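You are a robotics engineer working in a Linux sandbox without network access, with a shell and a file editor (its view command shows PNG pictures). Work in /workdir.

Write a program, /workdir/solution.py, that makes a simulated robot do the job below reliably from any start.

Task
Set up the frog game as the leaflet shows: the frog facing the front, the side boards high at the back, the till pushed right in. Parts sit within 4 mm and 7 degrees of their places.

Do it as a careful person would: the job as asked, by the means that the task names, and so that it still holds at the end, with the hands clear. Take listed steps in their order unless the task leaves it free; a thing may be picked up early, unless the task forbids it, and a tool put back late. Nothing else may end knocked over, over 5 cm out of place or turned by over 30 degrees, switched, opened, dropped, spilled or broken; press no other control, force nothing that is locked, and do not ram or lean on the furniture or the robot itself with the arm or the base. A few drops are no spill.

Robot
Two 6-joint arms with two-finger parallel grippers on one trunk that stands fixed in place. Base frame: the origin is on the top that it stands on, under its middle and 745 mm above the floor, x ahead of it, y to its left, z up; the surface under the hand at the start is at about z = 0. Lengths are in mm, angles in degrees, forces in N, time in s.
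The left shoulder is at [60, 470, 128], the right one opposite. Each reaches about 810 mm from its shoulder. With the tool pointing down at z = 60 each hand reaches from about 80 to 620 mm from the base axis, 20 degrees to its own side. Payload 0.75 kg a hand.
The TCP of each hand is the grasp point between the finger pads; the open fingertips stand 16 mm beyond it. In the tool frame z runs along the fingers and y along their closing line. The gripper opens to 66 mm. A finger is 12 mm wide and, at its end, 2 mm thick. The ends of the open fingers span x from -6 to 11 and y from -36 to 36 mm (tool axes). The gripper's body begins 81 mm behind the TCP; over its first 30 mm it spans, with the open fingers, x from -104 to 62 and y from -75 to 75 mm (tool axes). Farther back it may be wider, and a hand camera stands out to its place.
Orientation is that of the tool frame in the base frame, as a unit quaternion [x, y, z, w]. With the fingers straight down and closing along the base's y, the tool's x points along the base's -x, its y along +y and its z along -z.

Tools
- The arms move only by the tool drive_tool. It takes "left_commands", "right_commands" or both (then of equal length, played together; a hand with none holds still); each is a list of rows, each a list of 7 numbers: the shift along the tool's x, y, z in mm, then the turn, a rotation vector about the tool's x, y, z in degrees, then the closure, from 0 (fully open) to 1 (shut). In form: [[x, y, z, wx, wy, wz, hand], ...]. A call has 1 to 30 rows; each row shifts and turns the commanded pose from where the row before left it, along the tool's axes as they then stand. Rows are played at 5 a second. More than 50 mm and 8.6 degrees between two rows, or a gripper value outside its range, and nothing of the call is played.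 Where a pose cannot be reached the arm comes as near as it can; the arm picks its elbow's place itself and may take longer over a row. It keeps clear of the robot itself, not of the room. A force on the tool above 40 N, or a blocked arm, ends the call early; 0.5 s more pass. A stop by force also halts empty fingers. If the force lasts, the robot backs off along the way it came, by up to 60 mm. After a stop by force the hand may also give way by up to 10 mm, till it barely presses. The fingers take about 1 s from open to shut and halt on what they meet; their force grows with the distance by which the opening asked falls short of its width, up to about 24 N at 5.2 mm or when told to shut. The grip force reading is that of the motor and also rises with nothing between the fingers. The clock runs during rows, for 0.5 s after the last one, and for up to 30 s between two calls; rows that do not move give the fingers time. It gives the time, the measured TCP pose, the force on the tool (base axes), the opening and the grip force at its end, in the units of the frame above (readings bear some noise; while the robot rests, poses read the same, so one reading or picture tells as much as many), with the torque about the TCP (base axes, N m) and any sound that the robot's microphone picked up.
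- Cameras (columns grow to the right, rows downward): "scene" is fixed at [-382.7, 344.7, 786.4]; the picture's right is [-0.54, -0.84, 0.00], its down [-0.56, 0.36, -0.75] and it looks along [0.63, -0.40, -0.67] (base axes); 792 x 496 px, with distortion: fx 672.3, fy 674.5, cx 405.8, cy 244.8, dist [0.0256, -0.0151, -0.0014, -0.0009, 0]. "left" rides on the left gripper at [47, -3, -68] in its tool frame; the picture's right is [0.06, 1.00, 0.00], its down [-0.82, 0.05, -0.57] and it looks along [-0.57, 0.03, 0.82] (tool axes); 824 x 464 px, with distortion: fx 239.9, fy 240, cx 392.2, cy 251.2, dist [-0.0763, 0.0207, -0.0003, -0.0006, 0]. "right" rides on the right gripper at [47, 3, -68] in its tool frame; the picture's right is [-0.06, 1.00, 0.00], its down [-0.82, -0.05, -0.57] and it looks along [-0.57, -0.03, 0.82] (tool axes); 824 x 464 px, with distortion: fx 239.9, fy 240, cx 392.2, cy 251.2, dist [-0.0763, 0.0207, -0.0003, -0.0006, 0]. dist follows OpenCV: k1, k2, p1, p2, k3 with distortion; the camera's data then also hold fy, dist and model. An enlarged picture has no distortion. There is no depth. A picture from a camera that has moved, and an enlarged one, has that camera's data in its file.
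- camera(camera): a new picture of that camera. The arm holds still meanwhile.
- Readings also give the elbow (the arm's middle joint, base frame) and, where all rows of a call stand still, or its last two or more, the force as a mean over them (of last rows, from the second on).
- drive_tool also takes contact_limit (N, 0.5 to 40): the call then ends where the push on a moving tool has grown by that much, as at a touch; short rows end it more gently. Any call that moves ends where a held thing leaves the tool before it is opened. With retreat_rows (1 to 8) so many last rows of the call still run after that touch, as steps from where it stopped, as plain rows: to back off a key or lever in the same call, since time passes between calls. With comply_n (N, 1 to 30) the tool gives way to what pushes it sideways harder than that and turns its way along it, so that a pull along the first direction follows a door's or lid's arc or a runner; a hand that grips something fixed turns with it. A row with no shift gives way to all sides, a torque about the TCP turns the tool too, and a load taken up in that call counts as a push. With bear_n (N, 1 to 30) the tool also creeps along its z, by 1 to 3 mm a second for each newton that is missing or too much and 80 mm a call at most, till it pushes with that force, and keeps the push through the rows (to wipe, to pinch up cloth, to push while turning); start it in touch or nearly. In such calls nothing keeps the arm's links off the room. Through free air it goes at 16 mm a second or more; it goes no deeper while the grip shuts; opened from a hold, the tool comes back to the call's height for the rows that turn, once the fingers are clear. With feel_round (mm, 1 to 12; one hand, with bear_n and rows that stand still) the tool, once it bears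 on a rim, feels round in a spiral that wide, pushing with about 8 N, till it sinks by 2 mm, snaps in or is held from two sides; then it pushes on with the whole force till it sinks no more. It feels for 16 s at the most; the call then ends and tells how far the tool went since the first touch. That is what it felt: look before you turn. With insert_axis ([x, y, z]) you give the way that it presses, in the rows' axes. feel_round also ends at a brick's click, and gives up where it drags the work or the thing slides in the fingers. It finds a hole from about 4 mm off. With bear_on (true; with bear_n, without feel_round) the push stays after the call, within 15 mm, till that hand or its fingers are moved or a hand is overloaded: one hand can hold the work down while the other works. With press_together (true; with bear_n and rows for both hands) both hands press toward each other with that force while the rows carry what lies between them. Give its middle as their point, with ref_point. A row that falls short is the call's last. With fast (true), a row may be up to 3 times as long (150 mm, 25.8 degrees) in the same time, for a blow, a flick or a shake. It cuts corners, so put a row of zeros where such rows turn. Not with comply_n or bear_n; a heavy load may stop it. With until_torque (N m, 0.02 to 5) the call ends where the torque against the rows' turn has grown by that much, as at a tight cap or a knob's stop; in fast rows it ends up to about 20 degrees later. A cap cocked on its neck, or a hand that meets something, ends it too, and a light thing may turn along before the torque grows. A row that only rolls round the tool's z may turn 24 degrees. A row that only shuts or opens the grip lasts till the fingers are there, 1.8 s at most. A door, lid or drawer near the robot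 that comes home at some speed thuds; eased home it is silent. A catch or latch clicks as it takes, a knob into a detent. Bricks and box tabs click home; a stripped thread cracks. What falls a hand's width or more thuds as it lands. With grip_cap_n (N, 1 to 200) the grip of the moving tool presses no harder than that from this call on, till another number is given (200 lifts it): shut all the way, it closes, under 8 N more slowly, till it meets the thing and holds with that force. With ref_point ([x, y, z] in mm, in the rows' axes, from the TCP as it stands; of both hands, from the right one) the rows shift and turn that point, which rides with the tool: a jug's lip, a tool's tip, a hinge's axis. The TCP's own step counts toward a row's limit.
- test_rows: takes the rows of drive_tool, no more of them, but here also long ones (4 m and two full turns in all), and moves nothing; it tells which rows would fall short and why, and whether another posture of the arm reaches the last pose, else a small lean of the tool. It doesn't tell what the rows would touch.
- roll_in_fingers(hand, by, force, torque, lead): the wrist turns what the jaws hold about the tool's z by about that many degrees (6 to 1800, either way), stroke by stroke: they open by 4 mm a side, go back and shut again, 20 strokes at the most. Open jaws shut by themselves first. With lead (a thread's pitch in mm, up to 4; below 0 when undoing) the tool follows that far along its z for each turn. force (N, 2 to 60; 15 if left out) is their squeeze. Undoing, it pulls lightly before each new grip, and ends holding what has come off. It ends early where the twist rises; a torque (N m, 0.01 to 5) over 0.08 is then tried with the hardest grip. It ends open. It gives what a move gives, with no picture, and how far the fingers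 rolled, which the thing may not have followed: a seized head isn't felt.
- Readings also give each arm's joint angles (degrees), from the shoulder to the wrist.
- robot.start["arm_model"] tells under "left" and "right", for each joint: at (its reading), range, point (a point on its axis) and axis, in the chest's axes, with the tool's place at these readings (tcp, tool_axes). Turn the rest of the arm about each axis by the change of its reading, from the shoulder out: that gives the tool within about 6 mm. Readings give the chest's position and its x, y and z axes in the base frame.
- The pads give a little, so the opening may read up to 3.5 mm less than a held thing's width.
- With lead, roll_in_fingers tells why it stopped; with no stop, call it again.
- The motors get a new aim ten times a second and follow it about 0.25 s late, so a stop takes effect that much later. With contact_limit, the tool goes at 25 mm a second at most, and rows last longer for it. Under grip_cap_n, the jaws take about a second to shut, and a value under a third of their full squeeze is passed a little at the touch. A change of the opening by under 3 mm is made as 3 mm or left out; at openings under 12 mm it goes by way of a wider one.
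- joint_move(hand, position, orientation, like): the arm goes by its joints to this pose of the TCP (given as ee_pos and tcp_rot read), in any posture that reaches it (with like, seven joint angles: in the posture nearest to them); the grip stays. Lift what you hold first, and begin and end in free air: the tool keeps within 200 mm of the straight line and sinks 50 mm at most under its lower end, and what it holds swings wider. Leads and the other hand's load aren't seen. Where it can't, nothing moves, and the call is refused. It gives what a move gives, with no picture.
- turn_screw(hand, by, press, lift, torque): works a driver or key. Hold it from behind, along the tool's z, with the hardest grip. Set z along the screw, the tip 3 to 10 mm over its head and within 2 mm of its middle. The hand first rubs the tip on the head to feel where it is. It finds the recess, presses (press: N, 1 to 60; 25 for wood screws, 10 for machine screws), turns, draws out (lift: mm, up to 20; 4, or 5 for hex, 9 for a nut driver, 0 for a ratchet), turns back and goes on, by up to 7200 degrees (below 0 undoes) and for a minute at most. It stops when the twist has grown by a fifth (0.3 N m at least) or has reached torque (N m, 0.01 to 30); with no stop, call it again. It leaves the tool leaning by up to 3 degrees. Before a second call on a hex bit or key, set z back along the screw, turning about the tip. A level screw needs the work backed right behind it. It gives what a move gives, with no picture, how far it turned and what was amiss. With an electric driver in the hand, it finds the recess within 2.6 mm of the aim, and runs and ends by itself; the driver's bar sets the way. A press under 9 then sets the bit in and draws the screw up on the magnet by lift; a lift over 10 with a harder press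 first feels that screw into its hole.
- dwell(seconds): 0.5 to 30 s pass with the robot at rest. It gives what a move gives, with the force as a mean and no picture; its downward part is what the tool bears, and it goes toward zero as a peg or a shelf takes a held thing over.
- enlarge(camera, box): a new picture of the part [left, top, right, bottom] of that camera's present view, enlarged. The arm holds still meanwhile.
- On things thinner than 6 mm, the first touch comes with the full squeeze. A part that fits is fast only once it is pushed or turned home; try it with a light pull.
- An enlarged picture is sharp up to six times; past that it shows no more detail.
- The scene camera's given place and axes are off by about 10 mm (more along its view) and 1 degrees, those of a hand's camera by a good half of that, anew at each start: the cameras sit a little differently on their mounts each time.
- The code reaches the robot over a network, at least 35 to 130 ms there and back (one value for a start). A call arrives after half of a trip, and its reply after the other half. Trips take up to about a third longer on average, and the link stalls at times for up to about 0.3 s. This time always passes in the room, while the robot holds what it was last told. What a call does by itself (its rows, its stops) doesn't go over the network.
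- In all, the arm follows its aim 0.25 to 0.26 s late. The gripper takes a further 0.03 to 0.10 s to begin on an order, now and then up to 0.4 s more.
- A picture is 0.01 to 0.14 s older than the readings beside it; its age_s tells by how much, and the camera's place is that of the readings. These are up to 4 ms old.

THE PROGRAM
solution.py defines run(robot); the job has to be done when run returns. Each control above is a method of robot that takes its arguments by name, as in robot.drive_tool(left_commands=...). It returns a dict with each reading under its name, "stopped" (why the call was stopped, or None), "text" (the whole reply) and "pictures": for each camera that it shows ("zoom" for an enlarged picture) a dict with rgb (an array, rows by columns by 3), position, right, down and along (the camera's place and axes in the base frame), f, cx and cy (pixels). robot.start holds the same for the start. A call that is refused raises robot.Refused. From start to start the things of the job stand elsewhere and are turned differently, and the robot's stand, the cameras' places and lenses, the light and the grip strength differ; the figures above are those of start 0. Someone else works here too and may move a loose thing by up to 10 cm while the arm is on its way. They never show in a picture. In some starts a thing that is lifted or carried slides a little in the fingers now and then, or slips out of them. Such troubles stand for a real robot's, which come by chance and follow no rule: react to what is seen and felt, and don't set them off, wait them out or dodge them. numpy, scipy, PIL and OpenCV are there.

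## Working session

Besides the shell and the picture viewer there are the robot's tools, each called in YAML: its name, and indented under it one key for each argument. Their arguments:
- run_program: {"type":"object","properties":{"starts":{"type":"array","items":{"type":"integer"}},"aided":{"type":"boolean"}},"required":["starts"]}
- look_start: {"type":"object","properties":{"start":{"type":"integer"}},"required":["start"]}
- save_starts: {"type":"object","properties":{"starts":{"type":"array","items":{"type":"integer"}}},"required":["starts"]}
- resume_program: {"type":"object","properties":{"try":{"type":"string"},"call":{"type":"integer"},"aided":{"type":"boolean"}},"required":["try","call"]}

Start 0 reads:
t: 0.0
left_ee_pos: [330.7, 122.3, 234.9]
left_tcp_rot: [0.004, 1.0, 0.007, -0.005]
left_contact_force: [-0.9, 0.3, -1.1]
left_moment: [0.01, -0.05, -0.01]
left_width: 66.0
left_finger_force: 0.1
left_joint angles: [52.1, 17.4, 0.0, 65.3, 0.0, 98.4, 51.7]
left_elbow: [150.1, 354.0, 397.1]
right_ee_pos: [333.8, -113.9, 235.1]
right_tcp_rot: [-0.002, 1.0, -0.006, -0.005]
right_contact_force: [0.1, 0.1, 0.1]
right_moment: [-0.01, -0.01, -0.02]
right_width: 66.0
right_finger_force: 0.2
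right_joint angles: [52.4, 19.4, 0.0, 62.2, 0.1, 99.4, 52.2]
right_elbow: [154.8, -346.1, 390.9]
chest position: [-0.0, 0.0, 128.0]
chest axes: [[1.0, -0.0004, 0.0], [0.0004, 1.0, 0.0], [0.0, 0.0, 1.0]]
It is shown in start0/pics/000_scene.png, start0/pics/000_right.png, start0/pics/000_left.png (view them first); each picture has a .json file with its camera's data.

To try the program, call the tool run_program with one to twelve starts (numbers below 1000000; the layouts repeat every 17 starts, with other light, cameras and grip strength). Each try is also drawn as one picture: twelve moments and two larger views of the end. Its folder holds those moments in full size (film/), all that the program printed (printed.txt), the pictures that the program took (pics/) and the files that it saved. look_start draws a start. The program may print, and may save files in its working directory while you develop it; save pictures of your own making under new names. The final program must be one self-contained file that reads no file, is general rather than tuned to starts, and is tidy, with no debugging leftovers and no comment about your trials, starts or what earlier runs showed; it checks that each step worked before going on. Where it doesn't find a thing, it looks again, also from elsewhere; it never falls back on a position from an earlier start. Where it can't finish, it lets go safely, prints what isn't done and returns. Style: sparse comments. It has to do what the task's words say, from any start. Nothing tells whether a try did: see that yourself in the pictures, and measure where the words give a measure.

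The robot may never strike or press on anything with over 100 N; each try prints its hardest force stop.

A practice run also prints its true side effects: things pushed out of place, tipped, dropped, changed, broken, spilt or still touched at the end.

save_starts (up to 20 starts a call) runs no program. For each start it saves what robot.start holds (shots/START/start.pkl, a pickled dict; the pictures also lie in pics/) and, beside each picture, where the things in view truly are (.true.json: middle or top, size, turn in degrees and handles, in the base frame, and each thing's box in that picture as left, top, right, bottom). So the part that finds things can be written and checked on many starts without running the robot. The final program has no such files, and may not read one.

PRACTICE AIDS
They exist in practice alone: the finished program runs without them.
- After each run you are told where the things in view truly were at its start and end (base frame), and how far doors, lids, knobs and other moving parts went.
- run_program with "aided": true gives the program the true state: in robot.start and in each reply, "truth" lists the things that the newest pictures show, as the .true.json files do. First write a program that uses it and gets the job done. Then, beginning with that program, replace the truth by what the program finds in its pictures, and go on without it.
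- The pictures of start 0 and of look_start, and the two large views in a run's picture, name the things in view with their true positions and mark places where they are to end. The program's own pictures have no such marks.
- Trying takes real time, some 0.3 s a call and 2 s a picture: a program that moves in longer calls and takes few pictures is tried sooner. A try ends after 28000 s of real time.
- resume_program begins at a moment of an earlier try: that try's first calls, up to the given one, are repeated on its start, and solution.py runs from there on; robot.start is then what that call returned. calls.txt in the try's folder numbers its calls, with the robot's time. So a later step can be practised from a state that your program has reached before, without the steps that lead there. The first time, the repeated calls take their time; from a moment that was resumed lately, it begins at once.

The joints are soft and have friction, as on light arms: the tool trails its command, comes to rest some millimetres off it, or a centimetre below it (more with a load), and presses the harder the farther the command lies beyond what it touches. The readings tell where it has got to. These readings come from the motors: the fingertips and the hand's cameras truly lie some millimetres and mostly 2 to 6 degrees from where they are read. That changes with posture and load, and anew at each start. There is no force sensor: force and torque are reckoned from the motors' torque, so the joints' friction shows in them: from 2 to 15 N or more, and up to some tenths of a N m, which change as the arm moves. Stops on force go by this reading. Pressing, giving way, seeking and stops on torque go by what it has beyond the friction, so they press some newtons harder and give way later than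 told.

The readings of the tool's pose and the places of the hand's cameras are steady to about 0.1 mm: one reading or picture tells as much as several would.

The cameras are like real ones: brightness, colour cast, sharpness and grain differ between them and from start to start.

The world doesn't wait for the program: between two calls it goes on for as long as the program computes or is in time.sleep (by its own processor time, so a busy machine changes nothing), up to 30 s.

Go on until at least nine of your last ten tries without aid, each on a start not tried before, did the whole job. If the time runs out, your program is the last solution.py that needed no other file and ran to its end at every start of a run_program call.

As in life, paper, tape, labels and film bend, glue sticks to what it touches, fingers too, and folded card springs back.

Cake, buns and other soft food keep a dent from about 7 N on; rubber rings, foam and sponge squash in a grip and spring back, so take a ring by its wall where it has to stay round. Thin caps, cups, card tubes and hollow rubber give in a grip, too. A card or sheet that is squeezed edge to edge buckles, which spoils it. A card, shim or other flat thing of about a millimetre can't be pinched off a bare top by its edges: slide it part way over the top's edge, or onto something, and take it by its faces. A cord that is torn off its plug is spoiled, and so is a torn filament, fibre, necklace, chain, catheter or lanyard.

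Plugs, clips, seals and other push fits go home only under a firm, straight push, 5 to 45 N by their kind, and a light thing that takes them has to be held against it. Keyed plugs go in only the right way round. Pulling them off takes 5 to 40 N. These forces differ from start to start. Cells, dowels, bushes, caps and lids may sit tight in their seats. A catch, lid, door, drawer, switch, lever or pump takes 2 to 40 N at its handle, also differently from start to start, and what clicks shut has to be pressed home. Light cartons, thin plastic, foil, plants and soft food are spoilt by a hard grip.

```bash
cd /workdir; ls -laR . | head -50; cat start0/pics/*.json
```

```text
.:
total 16
drwxr-xr-x  4 agent agent 4096 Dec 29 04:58 .
drwxr-xr-x 22 root  root  4096 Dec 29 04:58 ..
drwxr-xr-x  2 agent agent 4096 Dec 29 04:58 pics
drwxr-xr-x  3 agent agent 4096 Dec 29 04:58 start0

./pics:
total 8
drwxr-xr-x 2 agent agent 4096 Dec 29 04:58 .
drwxr-xr-x 4 agent agent 4096 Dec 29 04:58 ..

./start0:
total 12
drwxr-xr-x 3 agent agent 4096 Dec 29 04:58 .
drwxr-xr-x 4 agent agent 4096 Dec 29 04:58 ..
drwxr-xr-x 2 agent agent 4096 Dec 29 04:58 pics

./start0/pics:
total 1368
drwxr-xr-x 2 agent agent   4096 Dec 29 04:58 .
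drwxr-xr-x 3 agent agent   4096 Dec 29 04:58 ..
-rw-r--r-- 1 agent agent    275 Jan  1  1970 000_left.json
-rw-r--r-- 1 agent agent 423185 Jan  1  1970 000_left.png
-rw-r--r-- 1 agent agent    278 Jan  1  1970 000_right.json
-rw-r--r-- 1 agent agent 475551 Jan  1  1970 000_right.png
-rw-r--r-- 1 agent agent    276 Jan  1  1970 000_scene.json
-rw-r--r-- 1 agent agent 475090 Jan  1  1970 000_scene.png
{"position": [283.6, 118.8, 304.0], "right": [-0.0522, 0.9986, 0.0157], "down": [0.8231, 0.0341, 0.5668], "along": [0.5655, 0.0425, -0.8237], "f": 239.9, "cx": 392.2, "cy": 251.2, "fy": 240.0, "dist": [-0.0763, 0.0207, -0.0003, -0.0006, 0], "model": "radial", "age_s": 0.039}{"position": [287.6, -109.4, 304.6], "right": [0.0573, 0.9982, -0.0126], "down": [0.8228, -0.0401, 0.5669], "along": [0.5654, -0.0428, -0.8237], "f": 239.9, "cx": 392.2, "cy": 251.2, "fy": 240.0, "dist": [-0.0763, 0.0207, -0.0003, -0.0006, 0], "model": "radial", "age_s": 0.036}{"position": [-382.7, 344.7, 786.4], "right": [-0.5372, -0.8434, 0.0], "down": [-0.5612, 0.3575, -0.7465], "along": [0.6296, -0.401, -0.6654], "f": 672.3, "cx": 405.8, "cy": 244.8, "fy": 674.5, "dist": [0.0256, -0.0151, -0.0014, -0.0009, 0], "model": "radial", "age_s": 0.023}
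```

View /workdir/start0/pics/000_scene.png

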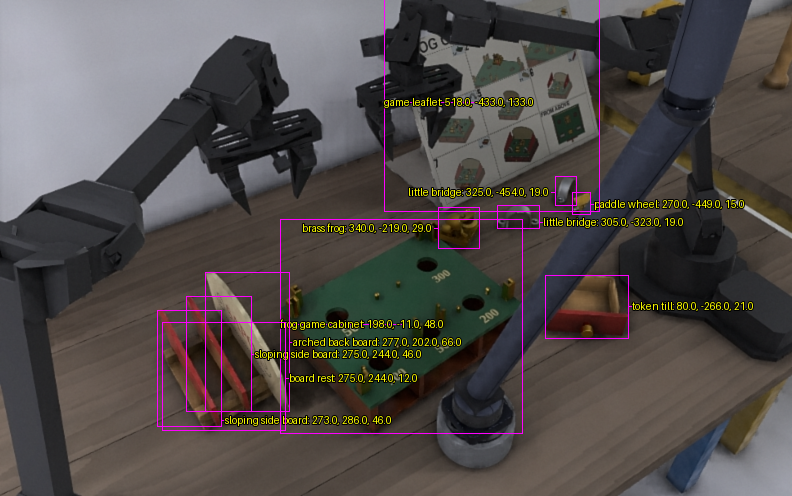

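View /workdir/start0/pics/000_right.png

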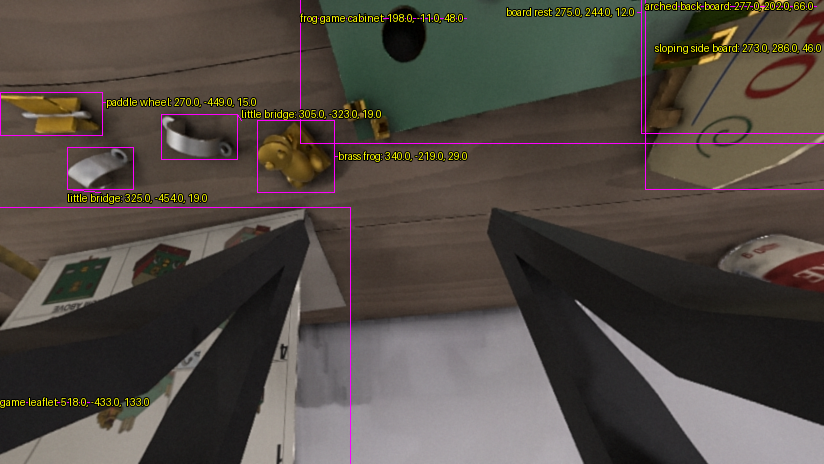

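View /workdir/start0/pics/000_left.png

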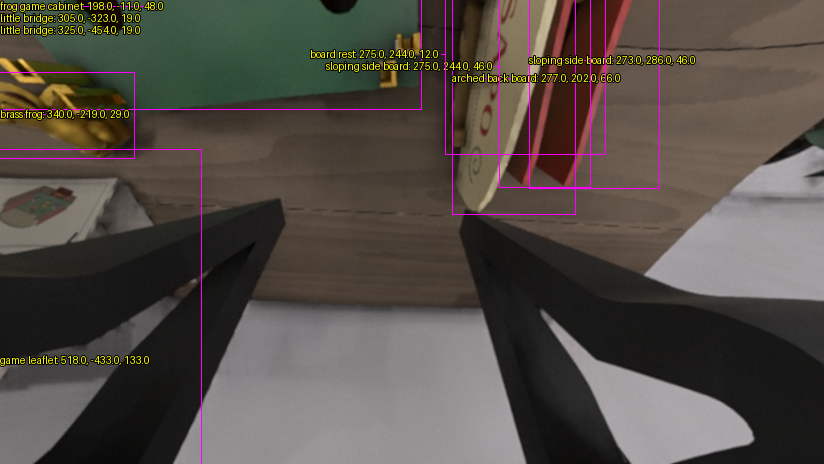

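save_starts:
  starts: [0,1,2,3,4,5,6,7,8,9,10,11,12,13,14,15,16]

```text
shots/0: start.pkl, pics/000_scene.true.json, pics/000_right.true.json, pics/000_left.true.json
shots/1: start.pkl, pics/000_scene.true.json, pics/000_right.true.json, pics/000_left.true.json
shots/2: start.pkl, pics/000_scene.true.json, pics/000_right.true.json, pics/000_left.true.json
shots/3: start.pkl, pics/000_scene.true.json, pics/000_right.true.json, pics/000_left.true.json
shots/4: start.pkl, pics/000_scene.true.json, pics/000_right.true.json, pics/000_left.true.json
shots/5: start.pkl, pics/000_scene.true.json, pics/000_right.true.json, pics/000_left.true.json
shots/6: start.pkl, pics/000_scene.true.json, pics/000_right.true.json, pics/000_left.true.json
shots/7: start.pkl, pics/000_scene.true.json, pics/000_right.true.json, pics/000_left.true.json
shots/8: start.pkl, pics/000_scene.true.json, pics/000_right.true.json, pics/000_left.true.json
shots/9: start.pkl, pics/000_scene.true.json, pics/000_right.true.json, pics/000_left.true.json
shots/10: start.pkl, pics/000_scene.true.json, pics/000_right.true.json, pics/000_left.true.json
shots/11: start.pkl, pics/000_scene.true.json, pics/000_right.true.json, pics/000_left.true.json
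shots/12: start.pkl, pics/000_scene.true.json, pics/000_right.true.json, pics/000_left.true.json
shots/13: start.pkl, pics/000_scene.true.json, pics/000_right.true.json, pics/000_left.true.json
shots/14: start.pkl, pics/000_scene.true.json, pics/000_right.true.json, pics/000_left.true.json
shots/15: start.pkl, pics/000_scene.true.json, pics/000_right.true.json, pics/000_left.true.json
shots/16: start.pkl, pics/000_scene.true.json, pics/000_right.true.json, pics/000_left.true.json
```

```bash
cd /workdir; nproc; free -g; python3 -c "import numpy, scipy, cv2, PIL,sys; print(sys.version, numpy.__version__, scipy.__version__, cv2.__version__, PIL.__version__)"; pip list 2>/dev/null; which gcc g++ cc
```

```text
2
               total        used        free      shared  buff/cache   available
Mem:               3           0           3           0           0           3
Swap:              0           0           0
3.13.15 (main, Aug  5 2026, 12:25:43) [GCC 15.3.0] 2.3.5 1.16.1 4.12.0 12.3.0which: no gcc in (/usr/local/sbin:/usr/local/bin:/usr/sbin:/usr/bin:/sbin:/bin)
which: no g++ in (/usr/local/sbin:/usr/local/bin:/usr/sbin:/usr/bin:/sbin:/bin)
which: no cc in (/usr/local/sbin:/usr/local/bin:/usr/sbin:/usr/bin:/sbin:/bin)
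```

```bash
cd /workdir; ls -R shots/0; cat shots/0/pics/000_scene.true.json; echo; python3 -c "
import pickle
d=pickle.load(open('shots/0/start.pkl','rb'))
for k,v in d.items():
    if k=='pictures':
        for c,p in v.items(): print(c,{a:(b if a!='rgb' else b.shape) for a,b in p.items()})
    else: print(k,repr(v))
"
```

```text
shots/0:
pics
start.pkl

shots/0/pics:
000_left.json
000_left.png
000_left.true.json
000_right.json
000_right.png
000_right.true.json
000_scene.json
000_scene.png
000_scene.true.json
{"time_s": 0.0, "things": [{"name": "frog game cabinet", "centre": [198.0, -11.0, 48.0], "size": [280.0, 220.0, 96.0], "yaw": -83.0, "tilt": 0, "foot_top_z": [0.0, 96.0], "box": [280, 219, 522, 433]}, {"name": "arched back board", "centre": [277.0, 202.0, 66.0], "size": [236.0, 6.0, 115.0], "yaw": 3.0, "tilt": 0, "foot_top_z": [9.0, 124.0], "box": [205, 272, 289, 411]}, {"name": "sloping side board", "centre": [273.0, 286.0, 46.0], "size": [172.0, 6.0, 75.0], "yaw": 3.0, "tilt": 0, "foot_top_z": [9.0, 84.0], "box": [157, 310, 221, 426]}, {"name": "little bridge", "centre": [305.0, -323.0, 19.0], "size": [74.0, 18.0, 38.0], "yaw": -124.0, "tilt": 0, "foot_top_z": [0.0, 39.0], "box": [497, 205, 539, 228]}, {"name": "sloping side board", "centre": [275.0, 244.0, 46.0], "size": [172.0, 6.0, 75.0], "yaw": 3.0, "tilt": 0, "foot_top_z": [9.0, 84.0], "box": [186, 296, 251, 411]}, {"name": "little bridge", "centre": [325.0, -454.0, 19.0], "size": [74.0, 18.0, 38.0], "yaw": -64.0, "tilt": 0, "foot_top_z": [0.0, 39.0], "box": [555, 176, 576, 205]}, {"name": "brass frog", "centre": [340.0, -219.0, 29.0], "size": [54.0, 61.0, 57.0], "yaw": -60.0, "tilt": 0, "foot_top_z": [0.0, 57.0], "box": [438, 207, 479, 248]}, {"name": "paddle wheel", "centre": [270.0, -449.0, 15.0], "size":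 [29.0, 29.0, 58.0], "yaw": -2.0, "tilt": 90, "foot_top_z": [0.0, 29.0], "box": [572, 192, 590, 214]}, {"name": "token till", "centre": [80.0, -266.0, 21.0], "size": [116.0, 112.0, 42.0], "yaw": -128.0, "tilt": 0, "foot_top_z": [0.0, 42.0], "box": [545, 275, 628, 338]}, {"name": "board rest", "centre": [275.0, 244.0, 12.0], "size": [120.0, 150.0, 24.0], "yaw": -87.0, "tilt": 0, "foot_top_z": [0.0, 24.0], "box": [162, 322, 285, 430]}, {"name": "game leaflet", "centre": [518.0, -433.0, 133.0], "size": [420.0, 193.0, 265.0], "yaw": -86.0, "tilt": 0, "foot_top_z": [0.0, 265.0], "box": [384, -11, 599, 211]}]}
stopped None
text 't: 0.0\nleft_ee_pos: [330.7, 122.3, 234.9]\nleft_tcp_rot: [0.004, 1.0, 0.007, -0.005]\nleft_contact_force: [-0.9, 0.3, -1.1]\nleft_moment: [0.01, -0.05, -0.01]\nleft_width: 66.0\nleft_finger_force: 0.1\nleft_joint angles: [52.1, 17.4, 0.0, 65.3, 0.0, 98.4, 51.7]\nleft_elbow: [150.1, 354.0, 397.1]\nright_ee_pos: [333.8, -113.9, 235.1]\nright_tcp_rot: [-0.002, 1.0, -0.006, -0.005]\nright_contact_force: [0.1, 0.1, 0.1]\nright_moment: [-0.01, -0.01, -0.02]\nright_width: 66.0\nright_finger_force: 0.2\nright_joint angles: [52.4, 19.4, 0.0, 62.2, 0.1, 99.4, 52.2]\nright_elbow: [154.8, -346.1, 390.9]\nchest position: [-0.0, 0.0, 128.0]\nchest axes: [[1.0, -0.0004, 0.0], [0.0004, 1.0, 0.0], [0.0, 0.0, 1.0]]'
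t 0.0
left_ee_pos [330.7, 122.3, 234.9]
left_tcp_rot [0.004, 1.0, 0.007, -0.005]
left_contact_force [-0.9, 0.3, -1.1]
left_moment [0.01, -0.05, -0.01]
left_width 66.0
left_finger_force 0.1
left_joint angles [52.1, 17.4, 0.0, 65.3, 0.0, 98.4, 51.7]
left_elbow [150.1, 354.0, 397.1]
right_ee_pos [333.8, -113.9, 235.1]
right_tcp_rot [-0.002, 1.0, -0.006, -0.005]
right_contact_force [0.1, 0.1, 0.1]
right_moment [-0.01, -0.01, -0.02]
right_width 66.0
right_finger_force 0.2
right_joint angles [52.4, 19.4, 0.0, 62.2, 0.1, 99.4, 52.2]
right_elbow [154.8, -346.1, 390.9]
chest position [-0.0, 0.0, 128.0]
chest axes [[1.0, -0.0004, 0.0], [0.0004, 1.0, 0.0], [0.0, 0.0, 1.0]]
scene {'position': array([-382.7,  344.7,  786.4]), 'right': array([-0.5372, -0.8434,  0.    ]), 'down': array([-0.5612,  0.3575, -0.7465]), 'along': array([ 0.6296, -0.401 , -0.6654]), 'f': 672.3, 'cx': 405.8, 'cy': 244.8, 'fy': 674.5, 'dist': array([ 0.0256, -0.0151, -0.0014, -0.0009,  0.    ]), 'model': 'radial', 'age_s': 0.023, 'rgb': (496, 792, 3)}
right {'position': array([ 287.6, -109.4,  304.6]), 'right': array([ 0.0573,  0.9982, -0.0126]), 'down': array([ 0.8228, -0.0401,  0.5669]), 'along': array([ 0.5654, -0.0428, -0.8237]), 'f': 239.9, 'cx': 392.2, 'cy': 251.2, 'fy': 240.0, 'dist': array([-0.0763,  0.0207, -0.0003, -0.0006,  0.    ]), 'model': 'radial', 'age_s': 0.036, 'rgb': (464, 824, 3)}
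left {'position': array([283.6, 118.8, 304. ]), 'right': array([-0.0522,  0.9986,  0.0157]), 'down': array([0.8231, 0.0341, 0.5668]), 'along': array([ 0.5655,  0.0425, -0.8237]), 'f': 239.9, 'cx': 392.2, 'cy': 251.2, 'fy': 240.0, 'dist': array([-0.0763,  0.0207, -0.0003, -0.0006,  0.    ]), 'model': 'radial', 'age_s': 0.039, 'rgb': (464, 824, 3)}
arm_model {'left': {'at': [52.11, 17.4, 0.0, 65.27, 0.03, 98.38, 51.73], 'range': [[-175.0, 175.0], [-104.0, 70.0], [0.0, 0.0], [2.0, 178.0], [-175.0, 175.0], [-105.0, 126.0], [-175.0, 175.0]], 'point': [[60.0, 470.0, -48.0], [60.0, 470.0, 0.0], [60.0, 470.0, 0.0], [150.0, 354.4, 268.5], [271.8, 197.8, 294.0], [332.7, 119.5, 306.8], [331.5, 121.0, 202.1]], 'axis': [[0.0, 0.0, -1.0], [0.7892, 0.6142, 0.0], [0.0, 0.0, 0.0], [0.7892, 0.6142, 0.0], [-0.6091, 0.7827, -0.1277], [0.7892, 0.6141, -0.0004], [0.0116, -0.0142, 0.9998]], 'slides': [False, False, False, False, False, False, False], 'tcp': [330.5, 122.4, 107.1], 'tool_axes': [[-0.9999, 0.0059, 0.0109], [0.006, 0.9999, 0.0141], [-0.0108, 0.0141, -0.9998]]}, 'right': {'at': [52.43, 19.42, 0.0, 62.2, 0.06, 99.37, 52.16], 'range': [[-175.0, 175.0], [-104.0, 70.0], [0.0, 0.0], [2.0, 178.0], [-175.0, 175.0], [-105.0, 126.0], [-175.0, 175.0]], 'point': [[60.0, -470.0, -48.0], [60.0, -470.0, 0.0], [60.0, -470.0, 0.0], [155.1, -346.4, 263.2], [275.7, -189.6, 292.3], [336.0, -111.2, 306.9], [334.8, -112.5, 202.2]], 'axis': [[0.0, 0.0, 1.0], [-0.7927, 0.6097, 0.0], [0.0, 0.0, 0.0], [-0.7927, 0.6097, 0.0], [0.6032, 0.7842, 0.1457], [-0.7927, 0.6096, 0.001], [-0.0113, -0.0131, -0.9999]], 'slides': [False, False, False, False, False, False, False], 'tcp': [333.8, -113.8, 107.2], 'tool_axes': [[-0.9999, -0.0041, 0.0106], [-0.0042, 0.9999, -0.013], [-0.0105, -0.0131, -0.9999]]}}
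```

```bash
cd /workdir; python3 -c "
import json
for s in range(17):
    d=json.load(open(f'shots/{s}/pics/000_scene.true.json'))
    c=json.load(open(f'shots/{s}/pics/000_scene.json'))
    print('---',s,c['position'],c['along'],c['f'])
    seen={}
    for cam in ['scene','left','right']:
      for t in json.load(open(f'shots/{s}/pics/000_{cam}.true.json'))['things']:
        k=(t['name'],tuple(t['centre']))
        if k in seen: continue
        seen[k]=1
        print('  ',t['name'],t['centre'],t['size'],t['yaw'],t['tilt'],{k:v for k,v in t.items() if k not in ('name','centre','size','yaw','tilt','box','foot_top_z')}, '' if cam=='scene' else cam)
"
python3 -c "
from PIL import Image
for k in range(3):
    W=Image.new('RGB',(792*2,496*3))
    for i in range(6):
        s=k*6+i
        if s>16: break
        W.paste(Image.open(f'/workdir/shots/{s}/pics/000_scene.png'),((i%2)*792,(i//2)*496))
    W.save(f'/tmp/m{k}.png')
"
```

```text
--- 0 [-382.7, 344.7, 786.4] [0.6296, -0.401, -0.6654] 672.3
   frog game cabinet [198.0, -11.0, 48.0] [280.0, 220.0, 96.0] -83.0 0 {} 
   arched back board [277.0, 202.0, 66.0] [236.0, 6.0, 115.0] 3.0 0 {} 
   sloping side board [273.0, 286.0, 46.0] [172.0, 6.0, 75.0] 3.0 0 {} 
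   little bridge [305.0, -323.0, 19.0] [74.0, 18.0, 38.0] -124.0 0 {} 
   sloping side board [275.0, 244.0, 46.0] [172.0, 6.0, 75.0] 3.0 0 {} 
   little bridge [325.0, -454.0, 19.0] [74.0, 18.0, 38.0] -64.0 0 {} 
   brass frog [340.0, -219.0, 29.0] [54.0, 61.0, 57.0] -60.0 0 {} 
   paddle wheel [270.0, -449.0, 15.0] [29.0, 29.0, 58.0] -2.0 90 {} 
   token till [80.0, -266.0, 21.0] [116.0, 112.0, 42.0] -128.0 0 {} 
   board rest [275.0, 244.0, 12.0] [120.0, 150.0, 24.0] -87.0 0 {} 
   game leaflet [518.0, -433.0, 133.0] [420.0, 193.0, 265.0] -86.0 0 {} 
--- 1 [-357.6, 472.0, 684.1] [0.6872, -0.4813, -0.5441] 672.3
   frog game cabinet [233.0, 6.0, 48.0] [280.0, 220.0, 96.0] -76.0 0 {} 
   arched back board [345.0, 224.0, 66.0] [236.0, 6.0, 115.0] -14.0 0 {} 
   sloping side board [365.0, 306.0, 46.0] [172.0, 6.0, 75.0] -14.0 0 {} 
   little bridge [271.0, -423.0, 19.0] [74.0, 18.0, 38.0] -75.0 0 {} 
   sloping side board [355.0, 265.0, 46.0] [172.0, 6.0, 75.0] -14.0 0 {} 
   little bridge [394.0, -361.0, 19.0] [74.0, 18.0, 38.0] -111.0 0 {} 
   brass frog [334.0, -228.0, 29.0] [54.0, 61.0, 57.0] -73.0 0 {} 
   paddle wheel [330.0, -331.0, 15.0] [29.0, 29.0, 58.0] -22.0 90 {} 
   token till [192.0, -299.0, 21.0] [116.0, 112.0, 42.0] -82.0 0 {} 
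   board rest [355.0, 265.0, 12.0] [120.0, 150.0, 24.0] -104.0 0 {} 
   game leaflet [547.0, -436.0, 133.0] [420.0, 193.0, 265.0] -89.0 0 {} 
   brass polish tin [565.0, 470.0, 55.0] [74.0, 74.0, 110.0] -80.0 0 {} 
--- 2 [-393.5, -964.8, 1550.1] [0.3801, 0.449, -0.8086] 672.3
   frog game cabinet [229.0, -12.0, 48.0] [280.0, 220.0, 96.0] -71.0 0 {} 
   arched back board [342.0, 241.0, 66.0] [236.0, 6.0, 115.0] -20.0 0 {} 
   sloping side board [370.0, 320.0, 46.0] [172.0, 6.0, 75.0] -20.0 0 {} 
   little bridge [290.0, -332.0, 19.0] [74.0, 18.0, 38.0] -82.0 0 {} 
   sloping side board [356.0, 280.0, 46.0] [172.0, 6.0, 75.0] -20.0 0 {} 
   little bridge [328.0, -440.0, 19.0] [74.0, 18.0, 38.0] -87.0 0 {} 
   brass frog [363.0, -259.0, 29.0] [54.0, 61.0, 57.0] -55.0 0 {} 
   paddle wheel [208.0, -468.0, 15.0] [29.0, 29.0, 58.0] -14.0 90 {} 
   token till [157.0, -292.0, 21.0] [116.0, 112.0, 42.0] -77.0 0 {} 
   board rest [356.0, 280.0, 12.0] [120.0, 150.0, 24.0] -110.0 0 {} 
   game leaflet [544.0, -418.0, 133.0] [420.0, 193.0, 265.0] -91.0 0 {} 
   brass polish tin [565.0, 470.0, 55.0] [74.0, 74.0, 110.0] -80.0 0 {} 
--- 3 [-477.2, 571.2, 1121.2] [0.4924, -0.4491, -0.7456] 672.3
   frog game cabinet [214.0, -15.0, 48.0] [280.0, 220.0, 96.0] -100.0 0 {} 
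   arched back board [155.0, 226.0, 66.0] [236.0, 6.0, 115.0] -18.0 0 {} 
   sloping side board [181.0, 306.0, 46.0] [172.0, 6.0, 75.0] -18.0 0 {} 
   little bridge [241.0, -326.0, 19.0] [74.0, 18.0, 38.0] -74.0 0 {} 
   sloping side board [168.0, 266.0, 46.0] [172.0, 6.0, 75.0] -18.0 0 {} 
   little bridge [307.0, -379.0, 19.0] [74.0, 18.0, 38.0] -118.0 0 {} 
   brass frog [323.0, -254.0, 29.0] [54.0, 61.0, 57.0] -79.0 0 {} 
   paddle wheel [177.0, -261.0, 15.0] [29.0, 29.0, 58.0] -12.0 90 {} 
   token till [46.0, -265.0, 21.0] [116.0, 112.0, 42.0] -118.0 0 {} 
   board rest [168.0, 266.0, 12.0] [120.0, 150.0, 24.0] -108.0 0 {} 
   game leaflet [483.0, -415.0, 133.0] [420.0, 193.0, 265.0] -91.0 0 {} 
--- 4 [-220.8, 318.2, 901.2] [0.5496, -0.3748, -0.7466] 672.3
   frog game cabinet [199.0, -40.0, 48.0] [280.0, 220.0, 96.0] -91.0 0 {} 
   arched back board [400.0, 191.0, 66.0] [236.0, 6.0, 115.0] 27.0 0 {} 
   sloping side board [362.0, 266.0, 46.0] [172.0, 6.0, 75.0] 27.0 0 {} 
   little bridge [270.0, -295.0, 19.0] [74.0, 18.0, 38.0] -68.0 0 {} 
   sloping side board [381.0, 228.0, 46.0] [172.0, 6.0, 75.0] 27.0 0 {} 
   little bridge [344.0, -381.0, 19.0] [74.0, 18.0, 38.0] -110.0 0 {} 
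   brass frog [375.0, -282.0, 29.0] [54.0, 61.0, 57.0] -61.0 0 {} 
   paddle wheel [253.0, -446.0, 15.0] [29.0, 29.0, 58.0] -14.0 90 {} 
   token till [157.0, -308.0, 21.0] [116.0, 112.0, 42.0] -106.0 0 {} 
   board rest [381.0, 228.0, 12.0] [120.0, 150.0, 24.0] -63.0 0 {} 
   game leaflet [537.0, -457.0, 133.0] [420.0, 193.0, 265.0] -91.0 0 {} 
--- 5 [-317.5, 474.8, 780.3] [0.5602, -0.5056, -0.6562] 654.1
   frog game cabinet [198.0, -22.0, 48.0] [280.0, 220.0, 96.0] -79.0 0 {} 
   arched back board [187.0, 233.0, 66.0] [236.0, 6.0, 115.0] -31.0 0 {} 
   sloping side board [230.0, 305.0, 46.0] [172.0, 6.0, 75.0] -31.0 0 {} 
   little bridge [291.0, -375.0, 19.0] [74.0, 18.0, 38.0] -97.0 0 {} 
   sloping side board [209.0, 269.0, 46.0] [172.0, 6.0, 75.0] -31.0 0 {} 
   little bridge [380.0, -441.0, 19.0] [74.0, 18.0, 38.0] -64.0 0 {} 
   brass frog [357.0, -271.0, 29.0] [54.0, 61.0, 57.0] -112.0 0 {} 
   paddle wheel [237.0, -412.0, 15.0] [29.0, 29.0, 58.0] 23.0 90 {} 
   token till [109.0, -315.0, 21.0] [116.0, 112.0, 42.0] -116.0 0 {} 
   game leaflet [541.0, -387.0, 133.0] [420.0, 193.0, 265.0] -91.0 0 {} 
   board rest [209.0, 269.0, 12.0] [120.0, 150.0, 24.0] -121.0 0 {} 
--- 6 [-67.0, -211.3, 1081.4] [0.3129, 0.1181, -0.9424] 620.9
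   frog game cabinet [225.0, 16.0, 48.0] [280.0, 220.0, 96.0] -82.0 0 {} 
   arched back board [306.0, 236.0, 66.0] [236.0, 6.0, 115.0] -10.0 0 {} 
   sloping side board [320.0, 319.0, 46.0] [172.0, 6.0, 75.0] -10.0 0 {} 
   little bridge [235.0, -341.0, 19.0] [74.0, 18.0, 38.0] -90.0 0 {} 
   sloping side board [313.0, 277.0, 46.0] [172.0, 6.0, 75.0] -10.0 0 {} 
   little bridge [301.0, -348.0, 19.0] [74.0, 18.0, 38.0] -63.0 0 {} 
   brass frog [319.0, -244.0, 29.0] [54.0, 61.0, 57.0] -99.0 0 {} 
   paddle wheel [158.0, -340.0, 15.0] [29.0, 29.0, 58.0] -15.0 90 {} 
   token till [103.0, -226.0, 21.0] [116.0, 112.0, 42.0] -83.0 0 {} 
   board rest [313.0, 277.0, 12.0] [120.0, 150.0, 24.0] -100.0 0 {} 
   game leaflet [475.0, -392.0, 133.0] [420.0, 193.0, 265.0] -90.0 0 {} 
   brass polish tin [515.0, 520.0, 55.0] [74.0, 74.0, 110.0] -80.0 0 {} 
--- 7 [-95.8, 102.0, 1083.5] [0.3215, -0.1513, -0.9347] 498.3
   frog game cabinet [241.0, -5.0, 48.0] [280.0, 220.0, 96.0] -83.0 0 {} 
   arched back board [223.0, 217.0, 66.0] [236.0, 6.0, 115.0] 3.0 0 {} 
   sloping side board [219.0, 301.0, 46.0] [172.0, 6.0, 75.0] 3.0 0 {} 
   little bridge [324.0, -339.0, 19.0] [74.0, 18.0, 38.0] -102.0 0 {} 
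   sloping side board [221.0, 259.0, 46.0] [172.0, 6.0, 75.0] 3.0 0 {} 
   little bridge [310.0, -451.0, 19.0] [74.0, 18.0, 38.0] -77.0 0 {} 
   brass frog [380.0, -208.0, 29.0] [54.0, 61.0, 57.0] -77.0 0 {} 
   paddle wheel [235.0, -433.0, 15.0] [29.0, 29.0, 58.0] -38.0 90 {} 
   token till [120.0, -280.0, 21.0] [116.0, 112.0, 42.0] -105.0 0 {} 
   board rest [221.0, 259.0, 12.0] [120.0, 150.0, 24.0] -87.0 0 {} 
   game leaflet [539.0, -448.0, 133.0] [420.0, 193.0, 265.0] -88.0 0 {} 
--- 8 [-267.8, 488.9, 696.9] [0.5778, -0.5487, -0.6042] 658.9
   frog game cabinet [186.0, -78.0, 48.0] [280.0, 220.0, 96.0] -92.0 0 {} 
   arched back board [229.0, 171.0, 66.0] [236.0, 6.0, 115.0] -14.0 0 {} 
   sloping side board [248.0, 252.0, 46.0] [172.0, 6.0, 75.0] -14.0 0 {} 
   little bridge [115.0, -328.0, 19.0] [74.0, 18.0, 38.0] -73.0 0 {} 
   sloping side board [239.0, 212.0, 46.0] [172.0, 6.0, 75.0] -14.0 0 {} 
   little bridge [326.0, -455.0, 19.0] [74.0, 18.0, 38.0] -90.0 0 {} 
   brass frog [421.0, -231.0, 29.0] [54.0, 61.0, 57.0] -83.0 0 {} 
   paddle wheel [267.0, -502.0, 15.0] [29.0, 29.0, 58.0] 5.0 90 {} 
   token till [262.0, -310.0, 21.0] [116.0, 112.0, 42.0] -80.0 0 {} 
   board rest [239.0, 212.0, 12.0] [120.0, 150.0, 24.0] -104.0 0 {} 
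   game leaflet [495.0, -502.0, 133.0] [420.0, 193.0, 265.0] -90.0 0 {} 
   brass polish tin [515.0, 420.0, 55.0] [74.0, 74.0, 110.0] -80.0 0 {} 
--- 9 [-263.5, 277.7, 945.3] [0.5693, -0.3097, -0.7615] 672.3
   frog game cabinet [180.0, -50.0, 48.0] [280.0, 220.0, 96.0] -90.0 0 {} 
   arched back board [392.0, 219.0, 66.0] [236.0, 6.0, 115.0] 36.0 0 {} 
   sloping side board [343.0, 287.0, 46.0] [172.0, 6.0, 75.0] 36.0 0 {} 
   little bridge [304.0, -407.0, 19.0] [74.0, 18.0, 38.0] -86.0 0 {} 
   sloping side board [368.0, 253.0, 46.0] [172.0, 6.0, 75.0] 36.0 0 {} 
   little bridge [323.0, -282.0, 19.0] [74.0, 18.0, 38.0] -89.0 0 {} 
   brass frog [370.0, -155.0, 29.0] [54.0, 61.0, 57.0] -77.0 0 {} 
   paddle wheel [223.0, -448.0, 15.0] [29.0, 29.0, 58.0] 0.0 90 {} 
   token till [188.0, -298.0, 21.0] [116.0, 112.0, 42.0] -101.0 0 {} 
   board rest [368.0, 253.0, 12.0] [120.0, 150.0, 24.0] -54.0 0 {} 
   game leaflet [530.0, -422.0, 133.0] [420.0, 193.0, 265.0] -85.0 0 {} 
--- 10 [-53.1, -674.7, 933.3] [0.3461, 0.5179, -0.7823] 552.2
   frog game cabinet [210.0, -31.0, 48.0] [280.0, 220.0, 96.0] -84.0 0 {} 
   arched back board [336.0, 212.0, 66.0] [236.0, 6.0, 115.0] 35.0 0 {} 
   sloping side board [288.0, 281.0, 46.0] [172.0, 6.0, 75.0] 35.0 0 {} 
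   little bridge [293.0, -327.0, 19.0] [74.0, 18.0, 38.0] -77.0 0 {} 
   sloping side board [312.0, 247.0, 46.0] [172.0, 6.0, 75.0] 35.0 0 {} 
   little bridge [329.0, -456.0, 19.0] [74.0, 18.0, 38.0] -123.0 0 {} 
   brass frog [372.0, -300.0, 29.0] [54.0, 61.0, 57.0] -79.0 0 {} 
   paddle wheel [215.0, -436.0, 15.0] [29.0, 29.0, 58.0] 25.0 90 {} 
   token till [131.0, -283.0, 21.0] [116.0, 112.0, 42.0] -103.0 0 {} 
   board rest [312.0, 247.0, 12.0] [120.0, 150.0, 24.0] -55.0 0 {} 
   game leaflet [533.0, -410.0, 133.0] [420.0, 193.0, 265.0] -90.0 0 {} 
   brass polish tin [565.0, 470.0, 55.0] [74.0, 74.0, 110.0] -80.0 0 {} 
--- 11 [-217.0, -799.8, 1246.5] [0.4013, 0.4404, -0.8031] 672.3
   frog game cabinet [234.0, -32.0, 48.0] [280.0, 220.0, 96.0] -73.0 0 {} 
   arched back board [405.0, 237.0, 66.0] [236.0, 6.0, 115.0] -8.0 0 {} 
   sloping side board [417.0, 320.0, 46.0] [172.0, 6.0, 75.0] -8.0 0 {} 
   little bridge [352.0, -303.0, 19.0] [74.0, 18.0, 38.0] -84.0 0 {} 
   sloping side board [411.0, 279.0, 46.0] [172.0, 6.0, 75.0] -8.0 0 {} 
   little bridge [413.0, -412.0, 19.0] [74.0, 18.0, 38.0] -63.0 0 {} 
   brass frog [423.0, -252.0, 29.0] [54.0, 61.0, 57.0] -74.0 0 {} 
   paddle wheel [291.0, -461.0, 15.0] [29.0, 29.0, 58.0] 23.0 90 {} 
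   token till [230.0, -316.0, 21.0] [116.0, 112.0, 42.0] -95.0 0 {} 
   board rest [411.0, 279.0, 12.0] [120.0, 150.0, 24.0] -98.0 0 {} 
   game leaflet [589.0, -456.0, 133.0] [420.0, 193.0, 265.0] -91.0 0 {} 
--- 12 [-397.4, 595.6, 1145.0] [0.4818, -0.4659, -0.7422] 672.3
   frog game cabinet [201.0, -8.0, 48.0] [280.0, 220.0, 96.0] -77.0 0 {} 
   arched back board [273.0, 249.0, 66.0] [236.0, 6.0, 115.0] 21.0 0 {} 
   sloping side board [243.0, 327.0, 46.0] [172.0, 6.0, 75.0] 21.0 0 {} 
   little bridge [292.0, -424.0, 19.0] [74.0, 18.0, 38.0] -77.0 0 {} 
   sloping side board [258.0, 288.0, 46.0] [172.0, 6.0, 75.0] 21.0 0 {} 
   little bridge [387.0, -322.0, 19.0] [74.0, 18.0, 38.0] -69.0 0 {} 
   brass frog [344.0, -229.0, 29.0] [54.0, 61.0, 57.0] -63.0 0 {} 
   paddle wheel [240.0, -454.0, 15.0] [29.0, 29.0, 58.0] -3.0 90 {} 
   token till [214.0, -258.0, 21.0] [116.0, 112.0, 42.0] -95.0 0 {} 
   board rest [258.0, 288.0, 12.0] [120.0, 150.0, 24.0] -69.0 0 {} 
   game leaflet [536.0, -386.0, 133.0] [420.0, 193.0, 265.0] -92.0 0 {} 
   brass polish tin [565.0, 470.0, 55.0] [74.0, 74.0, 110.0] -80.0 0 {} 
--- 13 [-181.1, 363.3, 959.7] [0.3976, -0.4082, -0.8218] 500.1
   frog game cabinet [200.0, -7.0, 48.0] [280.0, 220.0, 96.0] -87.0 0 {} 
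   arched back board [257.0, 225.0, 66.0] [236.0, 6.0, 115.0] 26.0 0 {} 
   sloping side board [221.0, 300.0, 46.0] [172.0, 6.0, 75.0] 26.0 0 {} 
   little bridge [198.0, -278.0, 19.0] [74.0, 18.0, 38.0] -103.0 0 {} 
   sloping side board [239.0, 263.0, 46.0] [172.0, 6.0, 75.0] 26.0 0 {} 
   little bridge [323.0, -460.0, 19.0] [74.0, 18.0, 38.0] -98.0 0 {} 
   brass frog [337.0, -277.0, 29.0] [54.0, 61.0, 57.0] -113.0 0 {} 
   paddle wheel [201.0, -438.0, 15.0] [29.0, 29.0, 58.0] 27.0 90 {} 
   token till [84.0, -295.0, 21.0] [116.0, 112.0, 42.0] -115.0 0 {} 
   board rest [239.0, 263.0, 12.0] [120.0, 150.0, 24.0] -64.0 0 {} 
   brass polish tin [565.0, 470.0, 55.0] [74.0, 74.0, 110.0] -80.0 0 {} 
--- 14 [-97.7, 696.3, 673.3] [0.4389, -0.699, -0.5646] 672.3
   frog game cabinet [232.0, 10.0, 48.0] [280.0, 220.0, 96.0] -87.0 0 {} 
   arched back board [371.0, 266.0, 66.0] [236.0, 6.0, 115.0] -23.0 0 {} 
   sloping side board [404.0, 344.0, 46.0] [172.0, 6.0, 75.0] -23.0 0 {} 
   little bridge [277.0, -315.0, 19.0] [74.0, 18.0, 38.0] -86.0 0 {} 
   sloping side board [388.0, 305.0, 46.0] [172.0, 6.0, 75.0] -23.0 0 {} 
   little bridge [407.0, -229.0, 19.0] [74.0, 18.0, 38.0] -95.0 0 {} 
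   brass frog [339.0, -210.0, 29.0] [54.0, 61.0, 57.0] -54.0 0 {} 
   paddle wheel [325.0, -296.0, 15.0] [29.0, 29.0, 58.0] -7.0 90 {} 
   token till [184.0, -220.0, 21.0] [116.0, 112.0, 42.0] -95.0 0 {} 
   board rest [388.0, 305.0, 12.0] [120.0, 150.0, 24.0] -113.0 0 {} 
   game leaflet [542.0, -416.0, 133.0] [420.0, 193.0, 265.0] -91.0 0 {} 
--- 15 [-402.9, -865.0, 1062.0] [0.5515, 0.5151, -0.6561] 672.3
   frog game cabinet [221.0, -15.0, 48.0] [280.0, 220.0, 96.0] -78.0 0 {} 
   arched back board [398.0, 210.0, 66.0] [236.0, 6.0, 115.0] -10.0 0 {} 
   sloping side board [412.0, 293.0, 46.0] [172.0, 6.0, 75.0] -10.0 0 {} 
   little bridge [364.0, -390.0, 19.0] [74.0, 18.0, 38.0] -92.0 0 {} 
   sloping side board [405.0, 252.0, 46.0] [172.0, 6.0, 75.0] -10.0 0 {} 
   little bridge [414.0, -350.0, 19.0] [74.0, 18.0, 38.0] -117.0 0 {} 
   brass frog [411.0, -238.0, 29.0] [54.0, 61.0, 57.0] -67.0 0 {} 
   paddle wheel [296.0, -460.0, 15.0] [29.0, 29.0, 58.0] 10.0 90 {} 
   token till [241.0, -300.0, 21.0] [116.0, 112.0, 42.0] -116.0 0 {} 
   board rest [405.0, 252.0, 12.0] [120.0, 150.0, 24.0] -100.0 0 {} 
   game leaflet [578.0, -434.0, 133.0] [420.0, 193.0, 265.0] -93.0 0 {} 
--- 16 [-195.7, 469.6, 812.7] [0.5099, -0.5287, -0.6786] 647.3
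   frog game cabinet [201.0, -62.0, 48.0] [280.0, 220.0, 96.0] -87.0 0 {} 
   arched back board [356.0, 202.0, 66.0] [236.0, 6.0, 115.0] 8.0 0 {} 
   sloping side board [345.0, 285.0, 46.0] [172.0, 6.0, 75.0] 8.0 0 {} 
   little bridge [402.0, -327.0, 19.0] [74.0, 18.0, 38.0] -94.0 0 {} 
   sloping side board [350.0, 244.0, 46.0] [172.0, 6.0, 75.0] 8.0 0 {} 
   little bridge [302.0, -317.0, 19.0] [74.0, 18.0, 38.0] -104.0 0 {} 
   brass frog [384.0, -237.0, 29.0] [54.0, 61.0, 57.0] -85.0 0 {} 
   paddle wheel [250.0, -445.0, 15.0] [29.0, 29.0, 58.0] 33.0 90 {} 
   token till [180.0, -308.0, 21.0] [116.0, 112.0, 42.0] -73.0 0 {} 
   board rest [350.0, 244.0, 12.0] [120.0, 150.0, 24.0] -82.0 0 {} 
   game leaflet [543.0, -454.0, 133.0] [420.0, 193.0, 265.0] -88.0 0 {} 
```

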